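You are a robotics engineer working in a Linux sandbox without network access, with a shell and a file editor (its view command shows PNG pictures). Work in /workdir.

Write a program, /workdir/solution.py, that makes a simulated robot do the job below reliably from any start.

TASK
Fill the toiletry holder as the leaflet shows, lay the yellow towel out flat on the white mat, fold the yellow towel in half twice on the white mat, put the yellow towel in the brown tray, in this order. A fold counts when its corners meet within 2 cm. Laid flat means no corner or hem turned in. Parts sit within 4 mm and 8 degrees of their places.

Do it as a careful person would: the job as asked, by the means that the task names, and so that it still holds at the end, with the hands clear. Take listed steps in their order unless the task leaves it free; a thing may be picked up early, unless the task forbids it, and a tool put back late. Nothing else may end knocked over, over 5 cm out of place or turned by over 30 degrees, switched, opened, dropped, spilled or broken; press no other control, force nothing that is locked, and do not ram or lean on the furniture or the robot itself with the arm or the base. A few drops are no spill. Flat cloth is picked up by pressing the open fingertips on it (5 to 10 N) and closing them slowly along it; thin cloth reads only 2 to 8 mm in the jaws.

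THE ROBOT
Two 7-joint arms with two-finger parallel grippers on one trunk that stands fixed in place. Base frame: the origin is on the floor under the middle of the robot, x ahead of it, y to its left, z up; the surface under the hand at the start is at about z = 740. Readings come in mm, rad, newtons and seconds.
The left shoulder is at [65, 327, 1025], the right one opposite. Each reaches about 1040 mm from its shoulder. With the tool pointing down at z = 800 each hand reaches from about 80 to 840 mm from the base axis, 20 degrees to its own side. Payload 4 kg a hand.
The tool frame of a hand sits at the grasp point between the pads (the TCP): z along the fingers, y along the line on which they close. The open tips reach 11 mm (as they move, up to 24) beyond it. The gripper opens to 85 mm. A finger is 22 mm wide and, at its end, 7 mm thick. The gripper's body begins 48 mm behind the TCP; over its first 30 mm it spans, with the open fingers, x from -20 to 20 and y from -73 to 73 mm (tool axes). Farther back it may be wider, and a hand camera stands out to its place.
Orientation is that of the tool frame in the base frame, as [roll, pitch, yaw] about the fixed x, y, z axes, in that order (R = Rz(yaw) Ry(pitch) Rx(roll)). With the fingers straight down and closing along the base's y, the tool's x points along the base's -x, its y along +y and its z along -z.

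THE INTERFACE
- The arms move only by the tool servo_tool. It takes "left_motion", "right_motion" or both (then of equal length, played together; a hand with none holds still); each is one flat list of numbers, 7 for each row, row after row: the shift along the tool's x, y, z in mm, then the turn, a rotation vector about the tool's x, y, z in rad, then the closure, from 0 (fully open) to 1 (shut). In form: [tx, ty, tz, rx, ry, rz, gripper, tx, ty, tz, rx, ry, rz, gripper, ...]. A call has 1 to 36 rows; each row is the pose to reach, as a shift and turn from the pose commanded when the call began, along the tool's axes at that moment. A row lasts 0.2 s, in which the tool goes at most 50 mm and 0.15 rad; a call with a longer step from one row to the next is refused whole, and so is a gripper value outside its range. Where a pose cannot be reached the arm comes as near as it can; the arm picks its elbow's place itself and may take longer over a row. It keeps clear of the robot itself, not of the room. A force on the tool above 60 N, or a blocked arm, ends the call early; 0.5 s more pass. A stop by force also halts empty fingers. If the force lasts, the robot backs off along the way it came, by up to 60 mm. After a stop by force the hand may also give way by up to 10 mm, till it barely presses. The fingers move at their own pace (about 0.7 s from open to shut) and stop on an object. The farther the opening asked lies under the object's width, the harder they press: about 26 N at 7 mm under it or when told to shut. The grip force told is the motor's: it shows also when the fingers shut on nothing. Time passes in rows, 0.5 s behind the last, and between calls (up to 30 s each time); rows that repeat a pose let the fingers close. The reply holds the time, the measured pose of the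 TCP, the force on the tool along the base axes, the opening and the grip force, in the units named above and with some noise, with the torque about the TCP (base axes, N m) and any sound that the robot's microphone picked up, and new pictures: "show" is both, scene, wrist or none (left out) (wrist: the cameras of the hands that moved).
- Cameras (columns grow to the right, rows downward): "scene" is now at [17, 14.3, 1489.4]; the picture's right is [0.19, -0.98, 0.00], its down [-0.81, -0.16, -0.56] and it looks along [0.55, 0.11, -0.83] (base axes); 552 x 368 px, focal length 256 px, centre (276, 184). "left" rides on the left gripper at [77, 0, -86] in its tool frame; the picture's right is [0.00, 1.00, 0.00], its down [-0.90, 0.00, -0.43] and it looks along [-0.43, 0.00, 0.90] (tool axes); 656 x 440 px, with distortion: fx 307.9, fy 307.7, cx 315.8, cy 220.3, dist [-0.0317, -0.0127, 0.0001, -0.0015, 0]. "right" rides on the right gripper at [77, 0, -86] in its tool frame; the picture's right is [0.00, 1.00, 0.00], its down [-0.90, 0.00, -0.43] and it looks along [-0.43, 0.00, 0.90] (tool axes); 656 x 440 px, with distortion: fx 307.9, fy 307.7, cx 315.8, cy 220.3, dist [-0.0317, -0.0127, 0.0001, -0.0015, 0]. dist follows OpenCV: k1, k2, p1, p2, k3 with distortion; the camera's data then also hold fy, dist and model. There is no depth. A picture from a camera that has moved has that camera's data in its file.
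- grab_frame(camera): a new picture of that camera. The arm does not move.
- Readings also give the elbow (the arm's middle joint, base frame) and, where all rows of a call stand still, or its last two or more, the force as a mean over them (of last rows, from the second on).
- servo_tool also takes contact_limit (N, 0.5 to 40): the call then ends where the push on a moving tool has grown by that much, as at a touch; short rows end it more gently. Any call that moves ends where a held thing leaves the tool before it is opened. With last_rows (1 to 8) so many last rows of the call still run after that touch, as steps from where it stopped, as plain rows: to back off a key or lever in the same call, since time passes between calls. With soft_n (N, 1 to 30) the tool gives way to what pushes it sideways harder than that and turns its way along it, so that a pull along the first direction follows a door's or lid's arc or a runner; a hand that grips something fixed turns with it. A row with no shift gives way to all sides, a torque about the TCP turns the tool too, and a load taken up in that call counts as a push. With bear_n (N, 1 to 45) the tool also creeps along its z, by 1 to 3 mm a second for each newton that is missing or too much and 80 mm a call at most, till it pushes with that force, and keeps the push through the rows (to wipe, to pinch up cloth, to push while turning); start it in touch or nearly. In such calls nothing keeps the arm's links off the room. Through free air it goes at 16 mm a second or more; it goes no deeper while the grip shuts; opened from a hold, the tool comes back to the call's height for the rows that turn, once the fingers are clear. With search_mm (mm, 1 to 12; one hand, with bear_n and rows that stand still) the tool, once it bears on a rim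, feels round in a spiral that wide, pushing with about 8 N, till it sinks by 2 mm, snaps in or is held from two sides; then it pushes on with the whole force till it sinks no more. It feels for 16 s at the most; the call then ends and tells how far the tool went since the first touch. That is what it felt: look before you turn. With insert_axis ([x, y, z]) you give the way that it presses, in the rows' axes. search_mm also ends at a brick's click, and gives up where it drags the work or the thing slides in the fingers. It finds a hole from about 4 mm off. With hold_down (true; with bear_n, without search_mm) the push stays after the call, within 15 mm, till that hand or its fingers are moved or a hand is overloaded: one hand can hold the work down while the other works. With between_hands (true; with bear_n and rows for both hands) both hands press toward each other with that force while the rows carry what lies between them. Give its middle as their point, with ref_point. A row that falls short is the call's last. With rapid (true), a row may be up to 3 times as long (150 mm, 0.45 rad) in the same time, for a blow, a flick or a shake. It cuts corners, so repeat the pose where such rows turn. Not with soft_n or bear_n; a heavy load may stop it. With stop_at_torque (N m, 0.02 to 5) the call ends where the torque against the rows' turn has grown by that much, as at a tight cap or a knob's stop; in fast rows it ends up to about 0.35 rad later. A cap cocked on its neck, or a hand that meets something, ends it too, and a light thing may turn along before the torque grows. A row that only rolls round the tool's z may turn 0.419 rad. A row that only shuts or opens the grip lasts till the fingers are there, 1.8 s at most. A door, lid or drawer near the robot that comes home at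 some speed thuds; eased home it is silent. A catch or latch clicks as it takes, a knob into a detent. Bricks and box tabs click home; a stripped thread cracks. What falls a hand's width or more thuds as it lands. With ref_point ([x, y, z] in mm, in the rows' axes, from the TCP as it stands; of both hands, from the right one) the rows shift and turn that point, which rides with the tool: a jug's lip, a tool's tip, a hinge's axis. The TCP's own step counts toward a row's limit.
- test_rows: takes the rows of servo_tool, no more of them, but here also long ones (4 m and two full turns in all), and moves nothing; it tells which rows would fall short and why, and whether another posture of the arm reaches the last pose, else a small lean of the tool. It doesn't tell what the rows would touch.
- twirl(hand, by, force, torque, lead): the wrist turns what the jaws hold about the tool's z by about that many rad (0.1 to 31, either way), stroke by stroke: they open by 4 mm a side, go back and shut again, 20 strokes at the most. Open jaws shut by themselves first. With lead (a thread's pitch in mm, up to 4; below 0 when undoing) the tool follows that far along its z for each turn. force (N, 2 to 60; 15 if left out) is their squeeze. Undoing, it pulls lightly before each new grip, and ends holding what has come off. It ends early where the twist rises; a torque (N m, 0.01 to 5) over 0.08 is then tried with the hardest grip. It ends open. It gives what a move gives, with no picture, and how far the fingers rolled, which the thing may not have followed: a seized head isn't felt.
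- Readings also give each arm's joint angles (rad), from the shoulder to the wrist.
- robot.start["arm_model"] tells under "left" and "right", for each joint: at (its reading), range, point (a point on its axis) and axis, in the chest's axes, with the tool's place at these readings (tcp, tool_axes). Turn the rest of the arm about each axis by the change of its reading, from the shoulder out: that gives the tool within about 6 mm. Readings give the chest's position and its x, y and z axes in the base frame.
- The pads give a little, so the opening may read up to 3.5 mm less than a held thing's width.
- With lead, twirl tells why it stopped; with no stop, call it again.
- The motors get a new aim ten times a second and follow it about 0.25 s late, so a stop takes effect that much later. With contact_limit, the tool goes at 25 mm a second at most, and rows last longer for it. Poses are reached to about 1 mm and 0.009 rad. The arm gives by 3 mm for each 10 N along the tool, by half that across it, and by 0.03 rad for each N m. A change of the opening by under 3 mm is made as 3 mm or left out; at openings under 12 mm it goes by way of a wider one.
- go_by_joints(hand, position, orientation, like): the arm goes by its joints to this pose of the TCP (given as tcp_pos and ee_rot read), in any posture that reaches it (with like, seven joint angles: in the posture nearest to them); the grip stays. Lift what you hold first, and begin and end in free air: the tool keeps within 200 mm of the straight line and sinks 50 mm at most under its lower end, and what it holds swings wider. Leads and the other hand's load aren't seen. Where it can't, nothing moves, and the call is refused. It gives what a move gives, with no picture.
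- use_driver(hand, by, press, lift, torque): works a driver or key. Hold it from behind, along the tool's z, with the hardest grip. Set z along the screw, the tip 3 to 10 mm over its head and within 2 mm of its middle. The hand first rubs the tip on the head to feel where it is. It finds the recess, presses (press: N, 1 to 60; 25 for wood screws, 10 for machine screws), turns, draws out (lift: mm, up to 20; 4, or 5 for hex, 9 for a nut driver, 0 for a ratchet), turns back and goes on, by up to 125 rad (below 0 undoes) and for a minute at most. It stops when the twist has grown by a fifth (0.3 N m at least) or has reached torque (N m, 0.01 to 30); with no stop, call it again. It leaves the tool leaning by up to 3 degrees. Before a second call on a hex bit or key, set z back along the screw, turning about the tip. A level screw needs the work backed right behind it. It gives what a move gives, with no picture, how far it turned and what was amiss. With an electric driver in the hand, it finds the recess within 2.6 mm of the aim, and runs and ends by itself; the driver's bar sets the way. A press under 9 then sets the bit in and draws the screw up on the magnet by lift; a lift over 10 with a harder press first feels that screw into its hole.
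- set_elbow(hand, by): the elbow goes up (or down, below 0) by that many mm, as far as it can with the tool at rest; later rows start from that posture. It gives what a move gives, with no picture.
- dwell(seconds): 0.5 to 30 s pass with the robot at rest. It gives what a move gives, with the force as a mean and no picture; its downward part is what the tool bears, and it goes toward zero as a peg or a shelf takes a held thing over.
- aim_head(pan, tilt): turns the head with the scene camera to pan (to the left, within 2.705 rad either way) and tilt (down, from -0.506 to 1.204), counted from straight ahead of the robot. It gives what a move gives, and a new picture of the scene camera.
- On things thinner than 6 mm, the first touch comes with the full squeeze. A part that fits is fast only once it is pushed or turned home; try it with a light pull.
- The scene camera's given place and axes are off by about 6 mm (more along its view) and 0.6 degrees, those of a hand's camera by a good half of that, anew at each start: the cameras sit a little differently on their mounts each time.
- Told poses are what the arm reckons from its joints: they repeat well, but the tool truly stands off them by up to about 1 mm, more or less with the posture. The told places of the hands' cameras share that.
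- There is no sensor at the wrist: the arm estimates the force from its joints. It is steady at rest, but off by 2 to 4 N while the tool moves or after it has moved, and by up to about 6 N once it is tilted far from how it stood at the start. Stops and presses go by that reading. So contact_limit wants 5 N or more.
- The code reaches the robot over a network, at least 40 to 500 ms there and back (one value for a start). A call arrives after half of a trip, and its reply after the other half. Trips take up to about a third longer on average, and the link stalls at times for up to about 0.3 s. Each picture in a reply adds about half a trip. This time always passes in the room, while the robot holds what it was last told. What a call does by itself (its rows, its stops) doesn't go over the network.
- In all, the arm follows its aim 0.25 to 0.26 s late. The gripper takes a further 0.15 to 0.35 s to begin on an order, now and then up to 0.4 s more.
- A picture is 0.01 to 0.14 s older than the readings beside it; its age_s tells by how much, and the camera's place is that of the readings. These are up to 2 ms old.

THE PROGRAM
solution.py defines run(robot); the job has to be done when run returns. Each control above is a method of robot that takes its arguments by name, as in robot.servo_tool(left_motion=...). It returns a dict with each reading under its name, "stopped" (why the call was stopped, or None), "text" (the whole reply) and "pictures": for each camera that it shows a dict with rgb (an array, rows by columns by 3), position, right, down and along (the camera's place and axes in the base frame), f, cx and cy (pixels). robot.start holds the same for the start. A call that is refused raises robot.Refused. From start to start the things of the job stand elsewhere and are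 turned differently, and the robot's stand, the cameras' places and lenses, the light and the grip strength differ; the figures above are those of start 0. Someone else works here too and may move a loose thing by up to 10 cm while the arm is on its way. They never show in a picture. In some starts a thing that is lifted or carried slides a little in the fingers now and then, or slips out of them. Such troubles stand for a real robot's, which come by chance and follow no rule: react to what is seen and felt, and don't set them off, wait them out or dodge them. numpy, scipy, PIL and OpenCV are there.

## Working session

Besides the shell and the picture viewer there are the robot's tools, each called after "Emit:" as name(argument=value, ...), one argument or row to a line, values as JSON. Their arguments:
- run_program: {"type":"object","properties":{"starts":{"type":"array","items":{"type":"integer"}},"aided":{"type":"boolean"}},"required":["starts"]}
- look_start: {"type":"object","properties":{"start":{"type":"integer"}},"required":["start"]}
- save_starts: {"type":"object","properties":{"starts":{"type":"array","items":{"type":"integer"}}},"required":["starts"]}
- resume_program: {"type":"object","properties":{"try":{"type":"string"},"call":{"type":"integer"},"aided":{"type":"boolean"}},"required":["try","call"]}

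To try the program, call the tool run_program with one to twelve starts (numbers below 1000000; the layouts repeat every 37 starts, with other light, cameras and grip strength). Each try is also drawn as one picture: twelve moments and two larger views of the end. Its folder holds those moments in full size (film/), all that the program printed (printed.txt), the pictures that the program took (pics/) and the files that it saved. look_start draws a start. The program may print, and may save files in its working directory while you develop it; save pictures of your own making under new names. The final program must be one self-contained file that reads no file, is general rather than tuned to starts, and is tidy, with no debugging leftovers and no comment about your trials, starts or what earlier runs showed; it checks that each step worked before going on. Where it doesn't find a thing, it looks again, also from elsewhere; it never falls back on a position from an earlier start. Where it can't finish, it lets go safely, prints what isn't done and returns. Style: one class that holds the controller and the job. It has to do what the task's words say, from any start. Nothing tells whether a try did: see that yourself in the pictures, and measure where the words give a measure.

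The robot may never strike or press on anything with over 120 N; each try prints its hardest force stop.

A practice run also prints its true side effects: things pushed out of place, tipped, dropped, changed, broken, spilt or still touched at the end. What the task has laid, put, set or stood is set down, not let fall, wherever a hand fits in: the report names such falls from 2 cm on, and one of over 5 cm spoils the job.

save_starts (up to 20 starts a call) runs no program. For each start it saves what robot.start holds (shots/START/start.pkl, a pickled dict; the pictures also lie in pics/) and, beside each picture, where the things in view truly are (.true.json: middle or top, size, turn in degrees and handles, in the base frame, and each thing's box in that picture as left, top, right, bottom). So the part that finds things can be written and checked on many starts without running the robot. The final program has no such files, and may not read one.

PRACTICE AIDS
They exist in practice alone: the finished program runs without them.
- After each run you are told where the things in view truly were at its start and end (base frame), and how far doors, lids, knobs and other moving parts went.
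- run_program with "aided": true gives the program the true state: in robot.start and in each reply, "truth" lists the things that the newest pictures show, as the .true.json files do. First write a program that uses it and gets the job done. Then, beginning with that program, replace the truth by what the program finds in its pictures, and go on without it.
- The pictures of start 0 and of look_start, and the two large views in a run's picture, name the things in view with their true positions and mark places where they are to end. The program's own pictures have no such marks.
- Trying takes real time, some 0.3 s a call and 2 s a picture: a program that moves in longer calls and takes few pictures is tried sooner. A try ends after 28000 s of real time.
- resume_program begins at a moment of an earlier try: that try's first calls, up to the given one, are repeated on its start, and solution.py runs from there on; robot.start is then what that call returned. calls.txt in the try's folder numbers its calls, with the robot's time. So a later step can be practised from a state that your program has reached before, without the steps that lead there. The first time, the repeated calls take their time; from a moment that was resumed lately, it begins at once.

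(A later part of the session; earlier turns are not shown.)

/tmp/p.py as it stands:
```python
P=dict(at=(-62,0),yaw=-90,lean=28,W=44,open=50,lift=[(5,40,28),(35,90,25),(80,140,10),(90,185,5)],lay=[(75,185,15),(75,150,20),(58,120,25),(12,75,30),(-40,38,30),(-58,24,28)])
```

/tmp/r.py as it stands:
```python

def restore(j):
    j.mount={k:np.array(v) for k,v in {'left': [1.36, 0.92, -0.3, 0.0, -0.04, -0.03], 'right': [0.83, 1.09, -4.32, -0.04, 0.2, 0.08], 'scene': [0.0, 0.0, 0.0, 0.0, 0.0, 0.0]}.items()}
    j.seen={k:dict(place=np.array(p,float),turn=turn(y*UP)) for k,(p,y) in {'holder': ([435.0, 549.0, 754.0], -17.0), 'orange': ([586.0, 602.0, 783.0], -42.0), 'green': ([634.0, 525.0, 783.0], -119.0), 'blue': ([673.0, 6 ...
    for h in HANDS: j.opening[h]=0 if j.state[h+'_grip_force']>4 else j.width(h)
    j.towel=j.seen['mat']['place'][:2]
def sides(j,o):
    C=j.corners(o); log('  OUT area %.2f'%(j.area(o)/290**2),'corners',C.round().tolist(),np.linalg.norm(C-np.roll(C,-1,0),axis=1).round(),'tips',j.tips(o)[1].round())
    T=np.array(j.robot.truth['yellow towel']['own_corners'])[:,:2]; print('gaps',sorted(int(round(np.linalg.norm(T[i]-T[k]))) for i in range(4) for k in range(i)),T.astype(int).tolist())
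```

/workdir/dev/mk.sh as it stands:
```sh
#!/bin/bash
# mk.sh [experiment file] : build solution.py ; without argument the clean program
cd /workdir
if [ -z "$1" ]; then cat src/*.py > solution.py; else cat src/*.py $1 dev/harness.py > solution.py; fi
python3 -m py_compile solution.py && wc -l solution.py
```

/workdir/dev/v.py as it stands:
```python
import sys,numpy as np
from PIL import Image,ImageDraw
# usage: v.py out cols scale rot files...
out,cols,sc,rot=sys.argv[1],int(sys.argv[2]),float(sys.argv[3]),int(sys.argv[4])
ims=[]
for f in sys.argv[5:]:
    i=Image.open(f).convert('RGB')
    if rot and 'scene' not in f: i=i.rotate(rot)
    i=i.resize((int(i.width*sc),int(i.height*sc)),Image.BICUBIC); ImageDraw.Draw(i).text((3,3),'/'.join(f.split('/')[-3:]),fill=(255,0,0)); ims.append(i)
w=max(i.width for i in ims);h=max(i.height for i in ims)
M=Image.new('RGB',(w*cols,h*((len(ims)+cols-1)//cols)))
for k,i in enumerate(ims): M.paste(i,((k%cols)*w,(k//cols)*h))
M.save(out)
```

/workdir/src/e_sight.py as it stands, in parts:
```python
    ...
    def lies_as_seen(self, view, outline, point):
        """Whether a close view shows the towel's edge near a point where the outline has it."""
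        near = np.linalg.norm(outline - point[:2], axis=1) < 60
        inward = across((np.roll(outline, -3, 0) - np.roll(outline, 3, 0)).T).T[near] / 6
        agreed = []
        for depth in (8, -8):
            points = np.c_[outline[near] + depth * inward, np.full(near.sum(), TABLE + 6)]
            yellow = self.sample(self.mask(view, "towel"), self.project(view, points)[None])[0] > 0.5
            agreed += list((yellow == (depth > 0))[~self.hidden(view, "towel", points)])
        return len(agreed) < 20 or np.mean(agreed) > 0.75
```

Emit:
resume_program(
  try="runs/035_start0",
  call=76,
  aided=true,
)

```text
start 0: the program ran to its end; ended at 239 s after 17 calls; force stops 0; side effects: none; picture: runs/038_start0/film.png
truly, at the start (base frame, mm): toiletry holder middle [435.0, 549.0, 754.0], turned -17.0 degrees; orange hair wash bottle middle [586.0, 602.0, 783.0], turned -42.0 degrees; green hair balm bottle middle [634.0, 525.0, 783.0], turned -119.0 degrees; blue shower gel bottle middle [673.0, 648.0, 783.0], turned 15.0 degrees; purple hand cream bottle middle [402.0, 429.0, 783.0], turned 156.0 degrees; red bath foam bottle middle [633.0, 399.0, 783.0], turned 165.0 degrees; pink soap bar middle [487.0, 404.0, 762.0], turned -100.0 degrees; yellow towel middle [440.0, -202.0, 752.0], its own corners [[359.0, -99.0, 743.0], [433.0, -375.0, 745.0], [514.0, -292.0, 743.0], [450.0, -35.0, 761.0]], 46% lying open; white mat top [530.0, 150.0, 742.0], turned -90.0 degrees; brown tray top [666.0, -171.0, 745.0], turned -71.0 degrees; brown tray middle [666.0, -171.0, 752.0], turned -71.0 degrees
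truly, at the end (base frame, mm): toiletry holder middle [435.0, 549.0, 754.0], turned -17.0 degrees; orange hair wash bottle middle [586.0, 602.0, 783.0], turned -42.0 degrees; green hair balm bottle middle [634.0, 525.0, 783.0], turned -119.0 degrees; blue shower gel bottle middle [673.0, 648.0, 783.0], turned 15.0 degrees; purple hand cream bottle middle [402.0, 429.0, 783.0], turned 156.0 degrees; red bath foam bottle middle [633.0, 399.0, 783.0], turned 165.0 degrees; pink soap bar middle [487.0, 404.0, 762.0], turned -100.0 degrees; yellow towel middle [668.0, -167.0, 761.0], its own corners [[749.0, -231.0, 759.0], [723.0, -221.0, 748.0], [736.0, -219.0, 750.0], [769.0, -204.0, 749.0]], 28% lying open; white mat top [530.0, 150.0, 742.0], turned -90.0 degrees; brown tray top [666.0, -171.0, 745.0], turned -71.0 degrees; brown tray middle [666.0, -171.0, 752.0], turned -71.0 degrees
before along [ 1.  0.  2. 16.] side [ 1.  0. -3. -0.] z [762. 745. 751. 763.] w 49.6
pinched along [ 1.  0.  2. 15.] side [ 2.  0. -3.  1.] z [763. 745. 751. 763.] w 11.6
lifted along [ 21. -18.   0.  25.] side [-10.   3.   0.  -2.] z [809. 787. 786. 786.] w 10.4
laid along [21.  0. 12. 49.] side [-19.   0.  -4.  -4.] z [758. 748. 750. 749.] w 9.9
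free along [21.  0. 13. 49.] side [-18.   0.  -2.   1.] z [759. 748. 750. 749.] w 50.5
```

```bash
cd /workdir && python3 dev/v.py /tmp/a.png 3 0.66 0 $(ls runs/037_start0/pics/*.png | tail -3) $(ls runs/038_start0/pics/*.png | tail -3)
```

```text
(no output)
```

View /tmp/a.png

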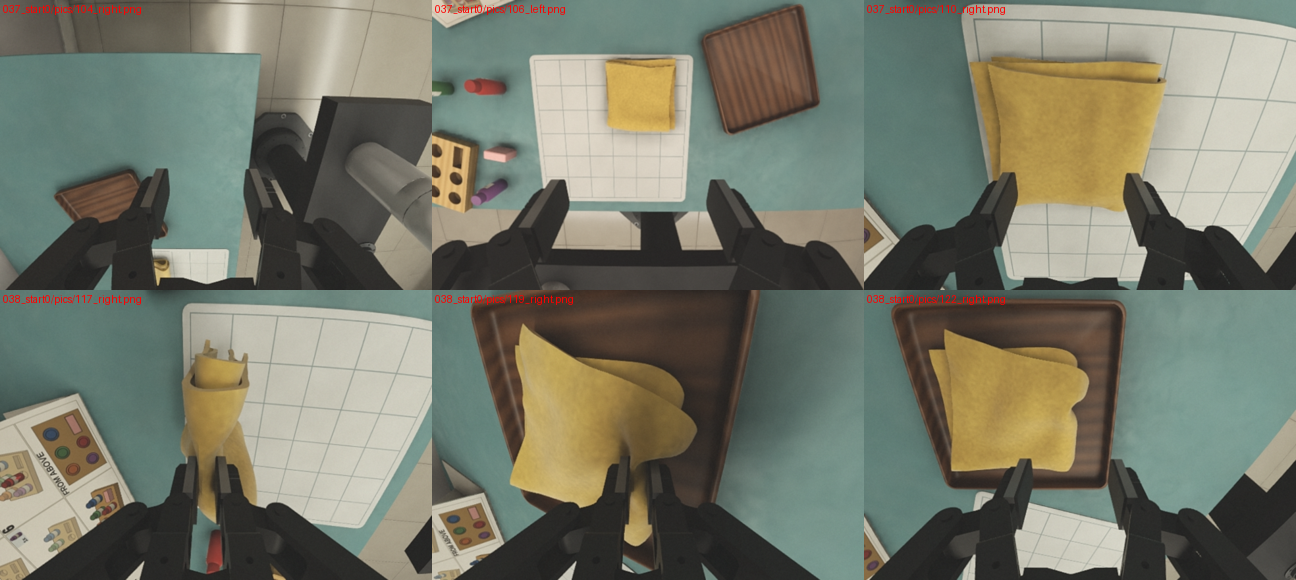

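```bash
cd /workdir && python3 - <<'E'
p='src/e_sight.py'; s=open(p).read()
s=s.replace('''        near = np.linalg.norm(outline - point[:2], axis=1) < 60
''','''        distance = np.linalg.norm(outline - point[:2], axis=1)
        near = distance < distance.min() + 50
''')
open(p,'w').write(s)
E
echo "P=dict(at=(0,0),yaw=-90,lean=0,W=76,open=84,lift=[(0,100,0)],lay=[(0,100,0),(0,20,0)])" > /tmp/p.py; dev/mk.sh "/tmp/r.py /tmp/p.py dev/x_t.py"
```

```text
1248 solution.py
```

Emit:
resume_program(
  try="runs/035_start0",
  call=76,
  aided=true,
)

```text
start 0: the program ran to its end; ended at 237 s after 17 calls; force stops 0; side effects: none; picture: runs/039_start0/film.png
truly, at the start (base frame, mm): toiletry holder middle [435.0, 549.0, 754.0], turned -17.0 degrees; orange hair wash bottle middle [586.0, 602.0, 783.0], turned -42.0 degrees; green hair balm bottle middle [634.0, 525.0, 783.0], turned -119.0 degrees; blue shower gel bottle middle [673.0, 648.0, 783.0], turned 15.0 degrees; purple hand cream bottle middle [402.0, 429.0, 783.0], turned 156.0 degrees; red bath foam bottle middle [633.0, 399.0, 783.0], turned 165.0 degrees; pink soap bar middle [487.0, 404.0, 762.0], turned -100.0 degrees; yellow towel middle [440.0, -202.0, 752.0], its own corners [[359.0, -99.0, 743.0], [433.0, -375.0, 745.0], [514.0, -292.0, 743.0], [450.0, -35.0, 761.0]], 46% lying open; white mat top [530.0, 150.0, 742.0], turned -90.0 degrees; brown tray top [666.0, -171.0, 745.0], turned -71.0 degrees; brown tray middle [666.0, -171.0, 752.0], turned -71.0 degrees
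truly, at the end (base frame, mm): toiletry holder middle [435.0, 549.0, 754.0], turned -17.0 degrees; orange hair wash bottle middle [586.0, 602.0, 783.0], turned -42.0 degrees; green hair balm bottle middle [634.0, 525.0, 783.0], turned -119.0 degrees; blue shower gel bottle middle [673.0, 648.0, 783.0], turned 15.0 degrees; purple hand cream bottle middle [402.0, 429.0, 783.0], turned 156.0 degrees; red bath foam bottle middle [633.0, 399.0, 783.0], turned 165.0 degrees; pink soap bar middle [487.0, 404.0, 762.0], turned -100.0 degrees; yellow towel middle [671.0, -169.0, 763.0], its own corners [[750.0, -213.0, 772.0], [703.0, -217.0, 748.0], [750.0, -222.0, 753.0], [761.0, -212.0, 761.0]], 24% lying open; white mat top [530.0, 150.0, 742.0], turned -90.0 degrees; brown tray top [666.0, -171.0, 745.0], turned -71.0 degrees; brown tray middle [666.0, -171.0, 752.0], turned -71.0 degrees
before along [ 1.  0.  2. 16.] side [ 1.  0. -3. -0.] z [762. 745. 751. 763.] w 49.6
pinched along [15.  0.  4. 16.] side [28.  0. -2.  5.] z [771. 745. 751. 763.] w 17.1
lifted along [33.  0. 16. 29.] side [16.  0. -1.  3.] z [823. 793. 804. 803.] w 16.5
laid along [44.  0. 33. 47.] side [17.  0. -4.  4.] z [771. 748. 752. 760.] w 15.9
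free along [46.  0. 43. 56.] side [-12.   0. -20. -14.] z [772. 748. 753. 761.] w 84.4
```

```bash
cd /workdir && echo "P=dict(at=(62,-56),yaw=-90,lean=-14,W=50,open=56,lift=[(-5,40,-14),(-35,100,-15),(-70,170,-5),(-70,225,0)],lay=[(-40,225,0),(-40,180,-5),(-20,130,-10),(15,80,-14),(48,40,-14),(56,22,-14)])" > /tmp/p.py; dev/mk.sh "/tmp/r.py /tmp/p.py dev/x_t.py"
```

```text
1248 solution.py
```

Emit:
resume_program(
  try="runs/035_start0",
  call=76,
  aided=true,
)

```text
start 0: the program ran to its end; ended at 241 s after 17 calls; force stops 0; side effects: none; picture: runs/040_start0/film.png
truly, at the start (base frame, mm): toiletry holder middle [435.0, 549.0, 754.0], turned -17.0 degrees; orange hair wash bottle middle [586.0, 602.0, 783.0], turned -42.0 degrees; green hair balm bottle middle [634.0, 525.0, 783.0], turned -119.0 degrees; blue shower gel bottle middle [673.0, 648.0, 783.0], turned 15.0 degrees; purple hand cream bottle middle [402.0, 429.0, 783.0], turned 156.0 degrees; red bath foam bottle middle [633.0, 399.0, 783.0], turned 165.0 degrees; pink soap bar middle [487.0, 404.0, 762.0], turned -100.0 degrees; yellow towel middle [440.0, -202.0, 752.0], its own corners [[359.0, -99.0, 743.0], [433.0, -375.0, 745.0], [514.0, -292.0, 743.0], [450.0, -35.0, 761.0]], 46% lying open; white mat top [530.0, 150.0, 742.0], turned -90.0 degrees; brown tray top [666.0, -171.0, 745.0], turned -71.0 degrees; brown tray middle [666.0, -171.0, 752.0], turned -71.0 degrees
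truly, at the end (base frame, mm): toiletry holder middle [435.0, 549.0, 754.0], turned -17.0 degrees; orange hair wash bottle middle [586.0, 602.0, 783.0], turned -42.0 degrees; green hair balm bottle middle [634.0, 525.0, 783.0], turned -119.0 degrees; blue shower gel bottle middle [673.0, 648.0, 783.0], turned 15.0 degrees; purple hand cream bottle middle [402.0, 429.0, 783.0], turned 156.0 degrees; red bath foam bottle middle [633.0, 399.0, 783.0], turned 165.0 degrees; pink soap bar middle [487.0, 404.0, 762.0], turned -100.0 degrees; yellow towel middle [661.0, -220.0, 764.0], its own corners [[739.0, -217.0, 786.0], [708.0, -254.0, 748.0], [743.0, -222.0, 775.0], [748.0, -204.0, 782.0]], 26% lying open; white mat top [530.0, 150.0, 742.0], turned -90.0 degrees; brown tray top [666.0, -171.0, 745.0], turned -71.0 degrees; brown tray middle [666.0, -171.0, 752.0], turned -71.0 degrees
before along [ 1.  0.  2. 16.] side [ 1.  0. -3. -0.] z [762. 745. 751. 763.] w 49.6
pinched along [-8.  0. -3. -3.] side [-7.  0. -4. -5.] z [763. 744. 751. 777.] w 7.2
lifted along [-72.   0. -68. -70.] side [66.  0. 61. 76.] z [974. 743. 965. 985.] w 6.4
laid along [17.  0. 20. 18.] side [21.  0. 16. 31.] z [782. 747. 773. 793.] w 6.4
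free along [41.  0. 44. 54.] side [25.  0. 19. 34.] z [786. 748. 775. 782.] w 56.3
```

```bash
cd /workdir && python3 dev/v.py /tmp/a.png 3 0.66 0 $(ls runs/039_start0/pics/*.png | tail -3) $(ls runs/040_start0/pics/*.png | tail -3)
```

```text
(no output)
```

View /tmp/a.png

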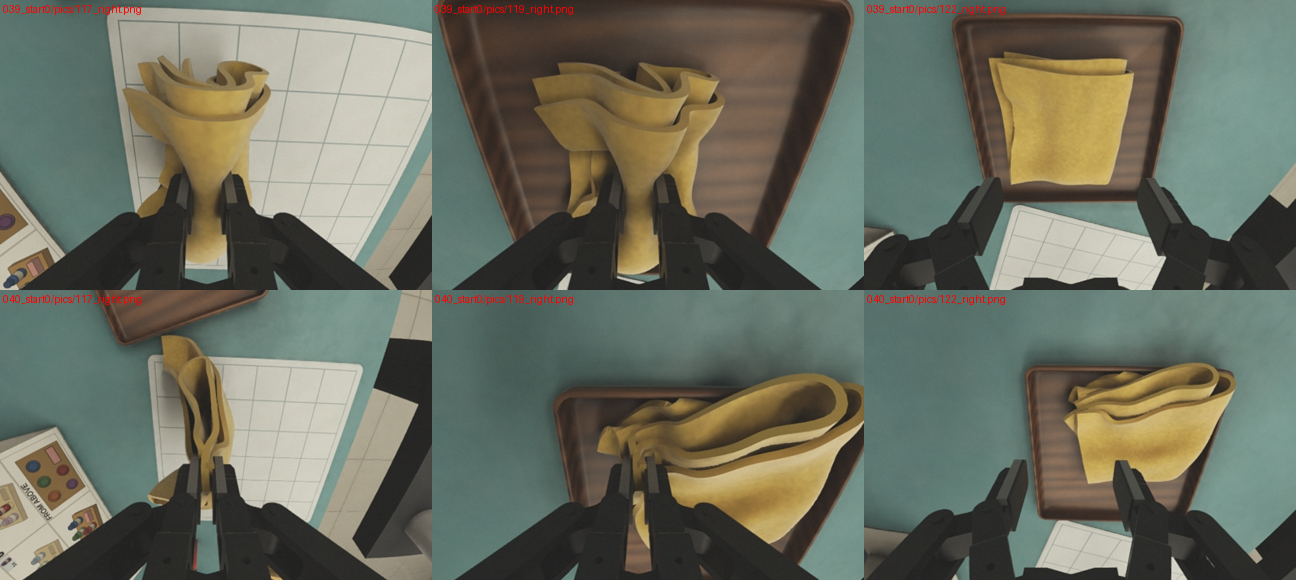

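```bash
cd /workdir && echo "P=dict(at=(12,-22),yaw=-90,lean=0,W=76,open=80,lift=[(0,110,0)],lay=[(-25,110,20),(-25,66,20),(12,40,28),(26,30,25),(12,21,8)])" > /tmp/p.py; dev/mk.sh "/tmp/r.py /tmp/p.py dev/x_t.py"
```

```text
1248 solution.py
```

Emit:
resume_program(
  try="runs/035_start0",
  call=76,
  aided=true,
)

```text
start 0: the program ran to its end; ended at 238 s after 17 calls; force stops 0; side effects: none; picture: runs/041_start0/film.png
truly, at the start (base frame, mm): toiletry holder middle [435.0, 549.0, 754.0], turned -17.0 degrees; orange hair wash bottle middle [586.0, 602.0, 783.0], turned -42.0 degrees; green hair balm bottle middle [634.0, 525.0, 783.0], turned -119.0 degrees; blue shower gel bottle middle [673.0, 648.0, 783.0], turned 15.0 degrees; purple hand cream bottle middle [402.0, 429.0, 783.0], turned 156.0 degrees; red bath foam bottle middle [633.0, 399.0, 783.0], turned 165.0 degrees; pink soap bar middle [487.0, 404.0, 762.0], turned -100.0 degrees; yellow towel middle [440.0, -202.0, 752.0], its own corners [[359.0, -99.0, 743.0], [433.0, -375.0, 745.0], [514.0, -292.0, 743.0], [450.0, -35.0, 761.0]], 46% lying open; white mat top [530.0, 150.0, 742.0], turned -90.0 degrees; brown tray top [666.0, -171.0, 745.0], turned -71.0 degrees; brown tray middle [666.0, -171.0, 752.0], turned -71.0 degrees
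truly, at the end (base frame, mm): toiletry holder middle [435.0, 549.0, 754.0], turned -17.0 degrees; orange hair wash bottle middle [586.0, 602.0, 783.0], turned -42.0 degrees; green hair balm bottle middle [634.0, 525.0, 783.0], turned -119.0 degrees; blue shower gel bottle middle [673.0, 648.0, 783.0], turned 15.0 degrees; purple hand cream bottle middle [402.0, 429.0, 783.0], turned 156.0 degrees; red bath foam bottle middle [633.0, 399.0, 783.0], turned 165.0 degrees; pink soap bar middle [487.0, 404.0, 762.0], turned -100.0 degrees; yellow towel middle [669.0, -171.0, 761.0], its own corners [[748.0, -214.0, 767.0], [743.0, -211.0, 748.0], [751.0, -216.0, 753.0], [762.0, -209.0, 764.0]], 25% lying open; white mat top [530.0, 150.0, 742.0], turned -90.0 degrees; brown tray top [666.0, -171.0, 745.0], turned -71.0 degrees; brown tray middle [666.0, -171.0, 752.0], turned -71.0 degrees
before along [ 1.  0.  2. 16.] side [ 1.  0. -3. -0.] z [762. 745. 751. 763.] w 49.6
pinched along [18.  0.  4. 22.] side [21.  0. -2.  5.] z [767. 745. 750. 755.] w 18.8
lifted along [28.  0. 11. 25.] side [13.  0. -1.  1.] z [844. 821. 825. 822.] w 18.3
laid along [ 7.  0.  2. 15.] side [ 6.  0. -8. -3.] z [771. 748. 753. 758.] w 18.0
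free along [ 4.  0.  6. 19.] side [-4.  0. -7. -4.] z [767. 748. 753. 764.] w 80.3
```

```bash
cd /workdir && echo "P=dict(at=(-25,-22),yaw=-90,lean=0,W=76,open=80,lift=[(0,120,0)],lay=[(30,120,20),(30,88,20),(-15,50,20),(-35,30,5),(-25,21,0)])" > /tmp/p.py; dev/mk.sh "/tmp/r.py /tmp/p.py dev/x_t.py"
```

```text
1248 solution.py
```

Emit:
resume_program(
  try="runs/035_start0",
  call=76,
  aided=true,
)

```text
start 0: the program ran to its end; ended at 239 s after 17 calls; force stops 0; side effects: none; picture: runs/042_start0/film.png
truly, at the start (base frame, mm): toiletry holder middle [435.0, 549.0, 754.0], turned -17.0 degrees; orange hair wash bottle middle [586.0, 602.0, 783.0], turned -42.0 degrees; green hair balm bottle middle [634.0, 525.0, 783.0], turned -119.0 degrees; blue shower gel bottle middle [673.0, 648.0, 783.0], turned 15.0 degrees; purple hand cream bottle middle [402.0, 429.0, 783.0], turned 156.0 degrees; red bath foam bottle middle [633.0, 399.0, 783.0], turned 165.0 degrees; pink soap bar middle [487.0, 404.0, 762.0], turned -100.0 degrees; yellow towel middle [440.0, -202.0, 752.0], its own corners [[359.0, -99.0, 743.0], [433.0, -375.0, 745.0], [514.0, -292.0, 743.0], [450.0, -35.0, 761.0]], 46% lying open; white mat top [530.0, 150.0, 742.0], turned -90.0 degrees; brown tray top [666.0, -171.0, 745.0], turned -71.0 degrees; brown tray middle [666.0, -171.0, 752.0], turned -71.0 degrees
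truly, at the end (base frame, mm): toiletry holder middle [435.0, 549.0, 754.0], turned -17.0 degrees; orange hair wash bottle middle [586.0, 602.0, 783.0], turned -42.0 degrees; green hair balm bottle middle [634.0, 525.0, 783.0], turned -119.0 degrees; blue shower gel bottle middle [673.0, 648.0, 783.0], turned 15.0 degrees; purple hand cream bottle middle [402.0, 429.0, 783.0], turned 156.0 degrees; red bath foam bottle middle [633.0, 399.0, 783.0], turned 165.0 degrees; pink soap bar middle [487.0, 404.0, 762.0], turned -100.0 degrees; yellow towel middle [671.0, -172.0, 760.0], its own corners [[748.0, -226.0, 765.0], [744.0, -220.0, 748.0], [753.0, -223.0, 754.0], [758.0, -217.0, 766.0]], 24% lying open; white mat top [530.0, 150.0, 742.0], turned -90.0 degrees; brown tray top [666.0, -171.0, 745.0], turned -71.0 degrees; brown tray middle [666.0, -171.0, 752.0], turned -71.0 degrees
before along [ 1.  0.  2. 16.] side [ 1.  0. -3. -0.] z [762. 745. 751. 763.] w 49.6
pinched along [ 2.  0.  3. 15.] side [ 4.  0. -2.  2.] z [763. 745. 751. 762.] w 19.7
lifted along [55.  0. 37. 54.] side [-6.  0. -4. -3.] z [815. 774. 791. 793.] w 17.1
laid along [-1.  0.  7. 13.] side [-5.  0. -7. -5.] z [767. 748. 754. 766.] w 16.5
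free along [ 2.  0.  8. 14.] side [-7.  0. -6. -2.] z [765. 748. 754. 766.] w 80.0
```

```bash
cd /workdir && python3 dev/v.py /tmp/a.png 3 0.66 0 $(ls runs/041_start0/pics/*.png | tail -3) $(ls runs/042_start0/pics/*.png | tail -3)
```

```text
(no output)
```

View /tmp/a.png

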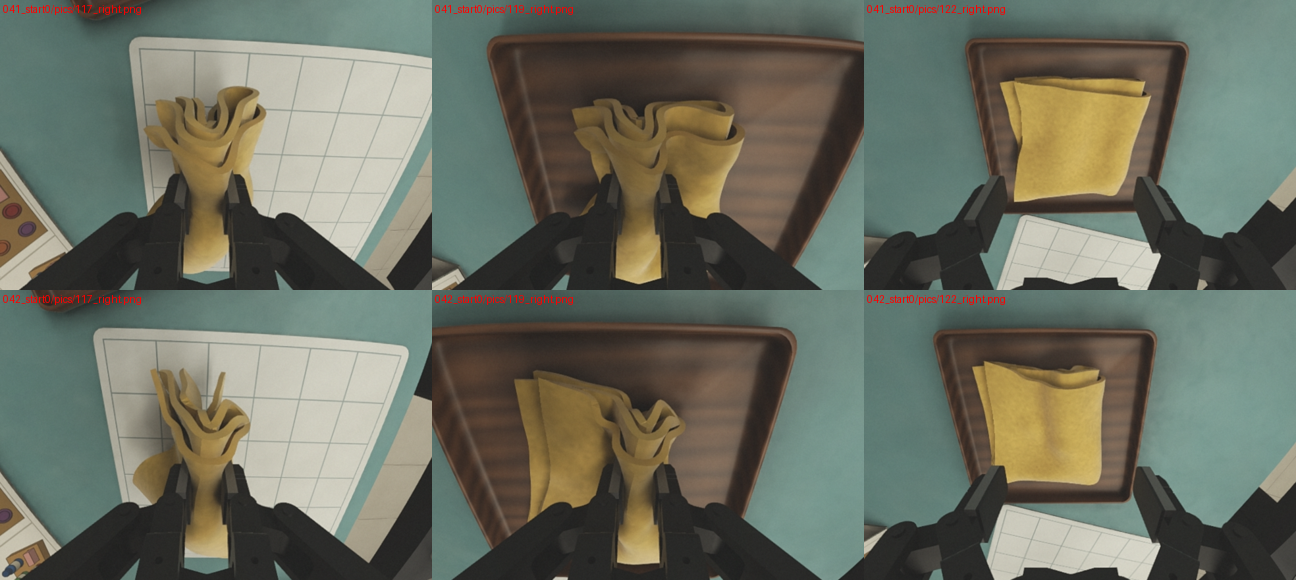

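```bash
cd /workdir && ls -la src dev && cat src/a_head.py src/b_motion.py
```

```text
dev:
total 13740
drwxr-xr-x 2 agent agent    4096 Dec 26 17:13 .
drwxr-xr-x 9 agent agent    4096 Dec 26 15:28 ..
-rw-r--r-- 1 agent agent 1909562 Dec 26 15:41 a.png
-rw-r--r-- 1 agent agent 1546355 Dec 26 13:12 b.png
-rw-r--r-- 1 agent agent    5942 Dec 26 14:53 base.py
-rw-r--r-- 1 agent agent    1614 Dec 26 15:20 bg.py
-rw-r--r-- 1 agent agent    1232 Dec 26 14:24 cam.py
-rw-r--r-- 1 agent agent    1189 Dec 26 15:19 col.py
-rw-r--r-- 1 agent agent     451 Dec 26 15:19 col2.py
-rw-r--r-- 1 agent agent    3197 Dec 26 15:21 col3.py
-rw-r--r-- 1 agent agent    2055 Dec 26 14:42 e1.py
-rw-r--r-- 1 agent agent    2291 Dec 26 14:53 e2.py
-rw-r--r-- 1 agent agent    1348 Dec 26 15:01 e3.py
-rw-r--r-- 1 agent agent     786 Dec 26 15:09 e4.py
-rw-r--r-- 1 agent agent    3346 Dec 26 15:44 harness.py
-rw-r--r-- 1 agent agent     937 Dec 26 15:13 hg.py
-rwxr-xr-x 1 agent agent     176 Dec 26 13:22 last.sh
-rw-r--r-- 1 agent agent     659 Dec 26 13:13 leaf.py
-rwxr-xr-x 1 agent agent     286 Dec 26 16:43 lg.sh
-rw-r--r-- 1 agent agent 3495732 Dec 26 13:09 m0.png
-rw-r--r-- 1 agent agent 3432921 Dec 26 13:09 m12.png
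-rw-r--r-- 1 agent agent 3176133 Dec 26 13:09 m24.png
-rw-r--r-- 1 agent agent  307383 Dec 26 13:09 m36.png
-rwxr-xr-x 1 agent agent     265 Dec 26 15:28 mk.sh
-rw-r--r-- 1 agent agent     677 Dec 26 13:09 mont.py
-rw-r--r-- 1 agent agent     638 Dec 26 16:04 off.py
-rw-r--r-- 1 agent agent    1004 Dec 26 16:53 ort.py
-rwxr-xr-x 1 agent agent     122 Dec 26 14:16 p.sh
-rw-r--r-- 1 agent agent     517 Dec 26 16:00 pic.py
-rw-r--r-- 1 agent agent    1247 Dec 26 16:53 res.py
-rw-r--r-- 1 agent agent     799 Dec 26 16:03 slides.py
-rw-r--r-- 1 agent agent    1518 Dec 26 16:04 t1.py
-rw-r--r-- 1 agent agent     981 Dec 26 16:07 t2.py
-rw-r--r-- 1 agent agent     981 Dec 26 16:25 t3.py
-rw-r--r-- 1 agent agent     740 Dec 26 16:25 t4.py
-rw-r--r-- 1 agent agent    1062 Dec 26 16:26 t5.py
-rw-r--r-- 1 agent agent     796 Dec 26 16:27 t6.py
-rw-r--r-- 1 agent agent     929 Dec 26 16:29 t7.py
-rw-r--r-- 1 agent agent    1723 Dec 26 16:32 t8.py
-rw-r--r-- 1 agent agent     762 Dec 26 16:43 t9.py
-rw-r--r-- 1 agent agent    2107 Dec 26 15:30 tv.py
-rw-r--r-- 1 agent agent     800 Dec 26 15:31 tv2.py
-rw-r--r-- 1 agent agent    1701 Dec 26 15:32 tv3.py
-rw-r--r-- 1 agent agent    1282 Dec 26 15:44 tv4.py
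-rw-r--r-- 1 agent agent     634 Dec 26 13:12 v.py
-rw-r--r-- 1 agent agent     108 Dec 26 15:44 x_all.py
-rw-r--r-- 1 agent agent     423 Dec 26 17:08 x_f.py
-rw-r--r-- 1 agent agent    1427 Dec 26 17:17 x_t.py
-rw-r--r-- 1 agent agent     923 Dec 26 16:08 x_top.py
-rw-r--r-- 1 agent agent     774 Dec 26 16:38 x_tow.py

src:
total 92
drwxr-xr-x 2 agent agent  4096 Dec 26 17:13 .
drwxr-xr-x 9 agent agent  4096 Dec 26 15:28 ..
-rw-r--r-- 1 agent agent  4605 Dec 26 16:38 a_head.py
-rw-r--r-- 1 agent agent  8281 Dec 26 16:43 b_motion.py
-rw-r--r-- 1 agent agent 15506 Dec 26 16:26 c_vision.py
-rw-r--r-- 1 agent agent 18402 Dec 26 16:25 d_holder.py
-rw-r--r-- 1 agent agent  5092 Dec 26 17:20 e_sight.py
-rw-r--r-- 1 agent agent  6012 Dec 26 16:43 f_cloth.py
-rw-r--r-- 1 agent agent  2551 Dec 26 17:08 g_fold.py
-rw-r--r-- 1 agent agent  2212 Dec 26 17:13 h_tray.py
-rw-r--r-- 1 agent agent   266 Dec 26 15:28 z_run.py
"""Fill the toiletry holder, then spread the towel on the mat, fold it twice and put it in the tray.

Lengths are in mm and angles in degrees. A hand's pose is [x, y, z, yaw, lean x, lean y, opening]:
the place of its shut fingertips, the bearing of its camera, and the way the fingers lean from
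straight down.
"""
import cv2
import numpy as np
from scipy.ndimage import gaussian_filter1d, maximum_filter1d
from scipy.optimize import least_squares
from scipy.spatial.transform import Rotation

HANDS = ("left", "right")
SHOULDER = {"left": np.array([60.0, 330.0, 1025.0]), "right": np.array([60.0, -330.0, 1025.0])}
FULL_OPENING = 85.3
TIP = 24.0  # from the TCP to the shut fingertips
CAMERA = np.array([77.0, 0.0, -86.0 - TIP])  # from the shut fingertips, in the tool's axes
UP = np.array([0.0, 0.0, 1.0])
# The hand as balls [x, y, z, radius] about the shut fingertips; those of a finger ride on its pad.
FINGER_BALLS = np.array([[x, y, z, r] for x in (-7, 7)
                         for y, z, r in ((3.5, -4, 4), (8, -22, 6), (17, -38, 8), (24, -52, 8))], float)
BODY_BALLS = np.array([[0, 48, -88, 18], [0, 15, -95, 22], [0, 10, -125, 36], [0, 0, -170, 48], [0, 0, -230, 48],
                       [50, 10, -135, 20], [82, 12, -118, 19], [82, 32, -118, 19]], float)
DIRECTIONS = np.array([d / np.linalg.norm(d) for d in np.mgrid[-2:3, -2:3, -2:3].reshape(3, -1).T if d.any()])

TABLE = 740.0
TABLE_RGB = np.array([0.37, 0.48, 0.487])  # in white light
TOWEL = 290.0
HOLDER_SIZE = (176.0, 112.0, 28.0)
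RECESS_DEPTH = 20.0
SOAP_SIZE = (50.0, 20.0, 45.0)
MAT_SIZE = (340.0, 350.0, 2.0)
TRAY_SIZE = (215.0, 215.0, 24.0)
BOTTLE_RINGS = (((13, -43), (16, -39), (16, 15), (15, 19), (12.5, 23)), ((11.75, 23), (11.75, 43)))
LABEL = 22.0

# The leaflet's steps, with each part's place in the holder as seen from above.
LEAFLET = {"orange": (-54, 28), "green": (0, 28), "blue": (54, 28),
           "purple": (-54, -28), "red": (0, -28), "soap": (54, -28)}
BOTTLES = [name for name in LEAFLET if name != "soap"]

# Hue, its tolerance, least and most saturation, least brightness.
COLOURS = {"orange": (22, 6, 0.36, 1, 0.3), "green": (112, 28, 0.15, 1, 0.2), "blue": (218, 13, 0.27, 1, 0.2),
           "purple": (293, 30, 0.13, 1, 0.2), "red": (2, 10, 0.31, 1, 0.2), "soap": (0, 17, 0.07, 0.31, 0.36),
           "holder": (38, 8, 0.22, 0.6, 0.3), "tray": (20, 12, 0.2, 0.55, 0.15), "mat": (0, 180, 0, 0.09, 0.5),
           "towel": (43, 13, 0.3, 1, 0.2)}


class Setback(Exception):
    """A step did not come out as it should."""


def unit(v):
    return np.asarray(v, float) / max(np.linalg.norm(v), 1e-9)


def heading(angle):
    return np.array([np.cos(np.radians(angle)), np.sin(np.radians(angle))])


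def bearing(v):
    return np.degrees(np.arctan2(v[1], v[0]))


def across(v):
    return np.array([-v[1], v[0]])


def wrap(angle, period=360.0):
    return (angle + period / 2) % period - period / 2


def turn(rotation_vector):
    return Rotation.from_rotvec(np.radians(rotation_vector)).as_matrix()


def frame(pose):
    """The tool's axes at a pose."""
    return turn([pose[5], -pose[4], 0]) @ turn(pose[3] * UP) @ np.diag([1.0, -1.0, -1.0])


def ring(radius, z, count=36):
    return np.array([[*(radius * heading(a)), z] for a in np.arange(count) * 360 / count])


def rounded_box(size, radius, flat=False):
    """Points whose hull is a box with round edges; with flat, only its upright edges are round."""
    corners = np.array([[x, y, z] for x in (-1, 1) for y in (-1, 1) for z in (-1, 1)])
    inner = np.array(size) / 2 - radius * np.array([1, 1, 0 if flat else 1])
    levels = (0,) if flat else (-1, -0.7, 0, 0.7, 1)
    ball = np.vstack([ring(radius * np.sqrt(1 - s * s), radius * s, 8) for s in levels])
    return ((corners * inner)[:, None] + ball).reshape(-1, 3)


class Job:
    def __init__(self, robot):
        self.robot = robot
        self.state = dict(robot.start)
        self.opening = {h: FULL_OPENING for h in HANDS}
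        self.gain = {}
        self.mount = {camera: np.zeros(6) for camera in (*HANDS, "scene")}
        self.seen = {}
        self.filled = []
        self.held = None
        self.towel = None
        self.shapes = {name: [np.vstack([ring(*r) for r in part]) for part in BOTTLE_RINGS] for name in BOTTLES}
        self.shapes.update(soap=[rounded_box(SOAP_SIZE, 2.5)], holder=[rounded_box(HOLDER_SIZE, 2, True)],
                           mat=[rounded_box(MAT_SIZE, 12, True)], tray=[rounded_box(TRAY_SIZE, 10, True)])
        self.extents = {name: [(part @ DIRECTIONS.T).max(0) for part in parts] for name, parts in self.shapes.items()}

    # ---------------------------------------------------------------- arms

    def pose(self, hand):
        axes = Rotation.from_euler("xyz", self.state[hand + "_ee_rot"]).as_matrix()
        return self.pose_at(hand, self.state[hand + "_tcp_pos"] + TIP * axes[:, 2], axes, self.opening[hand])

    @staticmethod
    def pose_at(hand, tips, axes, opening):
        lean = unit(axes[:2, 2]) * np.degrees(np.arccos(np.clip(-axes[2, 2], -1, 1)))
        yaw = bearing(turn([-lean[1], lean[0], 0]) @ axes[:, 0])
        outward = bearing(tips - SHOULDER[hand])
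        return np.array([*tips, outward + wrap(yaw - outward), *lean, opening])

    @staticmethod
    def changed(pose, shift=(0, 0, 0), z=None, opening=None):
        pose = np.array(pose, float)
        pose[:3] += shift
        pose[2] = pose[2] if z is None else z
        pose[6] = pose[6] if opening is None else opening
        return pose

    def width(self, hand):
        return self.state[hand + "_gripper_width"]

    @staticmethod
    def slack(hand, pose):
        """Roughly how far, in mm, a pose lies inside what the arm reaches with its elbow up."""
        upper_arm, forearm, wrist_to_tips = 420.8, 314.4, 309.5 + TIP
        fingers = frame(pose)[:, 2]
        wrist = pose[:3] - wrist_to_tips * fingers - SHOULDER[hand]
        span = np.linalg.norm(wrist)
        if not 270 < span < 705:
            return min(705 - span, span - 270)
        slope = np.arcsin(wrist[2] / span) - np.arccos((span ** 2 + forearm ** 2 - upper_arm ** 2) / (2 * span * forearm))
        bend = np.degrees(np.arccos(np.append(unit(wrist[:2]) * np.cos(slope), np.sin(slope)) @ fingers))
        roll = abs(pose[3] - bearing(wrist))
        return min(705 - span, span - 270, 3 * (108 - bend), 3 * (152 - roll))

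    @staticmethod
    def balls(pose):
        """Balls that cover a hand at this pose: their centres, their radii, and which lie behind the fingertips."""
        half = np.vstack([FINGER_BALLS + [0, pose[6] / 2, 0, 0], BODY_BALLS])
        balls = np.vstack([half, half * [1, -1, 1, 1]])
        return pose[:3] + balls[:, :3] @ frame(pose).T, balls[:, 3], balls[:, 2] < -30

    def clearance(self, pose, ignore=()):
        """The least gap between a hand at this pose and the things seen on the table."""
        centres, radii, behind = self.balls(pose)
        gaps = [(centres[:, 2] - radii - TABLE)[behind].min()]
        for name, thing in self.seen.items():
            if name not in ignore and name != "mat":
                along = (centres - thing["place"]) @ thing["turn"] @ DIRECTIONS.T
                gaps += [((along - extent).max(1) - radii).min() for extent in self.extents[name]]
        return min(gaps)

    def arrange(self, poses, pinching=False):
        """The hands' poses, leaning as far as their reach, each other and the things on the table demand.

        Hands that are to pinch keep their two fingertips level with each other as far as they can.
        """
        def leaned(x):
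            new = {}
            for (hand, pose), (along, aside) in zip(poses.items(), x.reshape(-1, 2)):
                lean = along * heading(pose[3]) + aside * heading(pose[3] + 90) / (6 if pinching else 1)
                lowest_edge = 7 * np.tanh(along / 15) * heading(pose[3]) * pinching
                new[hand] = pose + [*lowest_edge, 0, 0, *lean, 0]
            return new

        def misfit(x):
            new = leaned(x)
            room = [self.slack(hand, pose) - 8 for hand, pose in new.items()]
            room += [(self.clearance(pose) - 10) / 2 for pose in new.values()]
            if len(new) == 2:
                (left, left_radii, _), (right, right_radii, _) = map(self.balls, new.values())
                room.append((np.linalg.norm(left[:, None] - right, axis=2) - left_radii[:, None] - right_radii).min() - 16)
            return np.append(0.12 * x, np.minimum(room, 0))

        return leaned(least_squares(misfit, np.zeros(2 * len(poses)), x_scale=20, max_nfev=15, ftol=1e-3).x)

    def within_reach(self, hand, pose):
        """The pose, leaning toward or away from the shoulder as far as the reach demands."""
        outward = unit((pose[:3] - SHOULDER[hand])[:2])
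        options = [np.array(pose) + [0, 0, 0, 0, *(lean * outward), 0] for lean in sorted(range(-30, 61), key=abs)]
        return max(options, key=lambda option: min(self.slack(hand, option), 0))

    def play(self, rows, **options):
        """Run rows of poses, one list for each hand. Returns why they ended early, or None."""
        for first in range(0, len(next(iter(rows.values()))), 36):
            for hand, poses in rows.items():
                now = self.pose(hand)
                axes = frame(now)
                options[hand + "_motion"] = [float(v) for pose in poses[first:first + 36] for v in (
                    *(pose[:3] - TIP * frame(pose)[:, 2] - now[:3] + TIP * axes[:, 2]) @ axes,
                    *Rotation.from_matrix(axes.T @ frame(pose)).as_rotvec(),
                    np.clip(1 - pose[6] / FULL_OPENING, 0, 1))]
                self.opening[hand] = poses[first:first + 36][-1][6]
            reply = self.robot.servo_tool(**options)
            self.state.update(reply)
            if reply["stopped"] or "out of reach" in reply["text"]:
                return reply["stopped"] or "out of reach"
        return None

    def follow(self, paths, step=42, rest=1, **options):
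        """Take the hands in step through their lists of poses. Returns why they ended early, or None."""
        rows = {hand: [self.pose(hand)] for hand in paths}
        for goals in zip(*paths.values()):
            legs = [np.asarray(goal, float) - rows[hand][-1] for hand, goal in zip(paths, goals)]
            count = int(max(max(np.linalg.norm(leg[:3]) / step, np.linalg.norm(leg[3:6]) / 7) for leg in legs)) + 1
            for hand, leg in zip(paths, legs):
                rows[hand] += [rows[hand][-1] + leg * (i + 1) / count for i in range(count)]
        return self.play({hand: poses[1:] + poses[-1:] * rest for hand, poses in rows.items()}, **options)

    def move(self, paths, **options):
        """Follow paths that nothing should get in the way of."""
        stopped = self.follow(paths, **options)
        if stopped:
            raise Setback(f"a move ended early: {stopped}")

    def travel(self, hand, goal, height=925):
        """Go to a pose by way of a height at which the hand clears what stands on the table."""
        now = self.pose(hand)
        level = max(height, min(now[2], goal[2]))
        up = [self.within_reach(hand, self.changed(now, z=level))] if now[2] < level - 5 else []
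        over = [self.within_reach(hand, self.changed(goal, z=level))] if goal[2] < level - 5 else []
        self.move({hand: up + over + [goal]})

    def set_opening(self, hand, opening):
        self.play({hand: [self.changed(self.pose(hand), opening=opening)] * 3})

    def take_posture(self, hand):
        """Bring an arm, elbow up, to the pose from which it works."""
        side = 1 if hand == "left" else -1
        axes = frame([0, 0, 0, 90 * side, 0, 0])
        self.state.update(self.robot.go_by_joints(
            hand=hand, position=[450.0, 330.0 * side, 1050.0], like=[0, 0.4, 0, 1.5, 0, 1.2, -1.57],
            orientation=Rotation.from_matrix(axes).as_euler("xyz").tolist()))

    def over(self, hand, point, height, yaw, lean=(0, 0)):
        """A pose with the hand's camera at a height above a point, which it sees clear of the fingers."""
        aside = max(0.22 - unit(lean) @ heading(yaw) * np.tan(np.radians(np.linalg.norm(lean))), 0) * (height - TABLE)
        pose = np.array([*(point[:2] + aside * heading(yaw)), height, yaw, *lean, self.opening[hand]], float)
        return self.changed(pose, -frame(pose) @ CAMERA)


    def vantage(self, hand, point, height):
        """A pose from which the hand's camera sees a wide field round a point, clear of the fingers."""
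        for lean in range(12, 50, 2):
            aside = np.tan(np.radians(12 - lean)) * (height - TABLE)
            pose = np.array([point[0] + aside, point[1], height, 0, lean, 0, FULL_OPENING])
            pose = self.changed(pose, -frame(pose) @ CAMERA)
            if self.slack(hand, pose) > 8:
                break
        return pose
```

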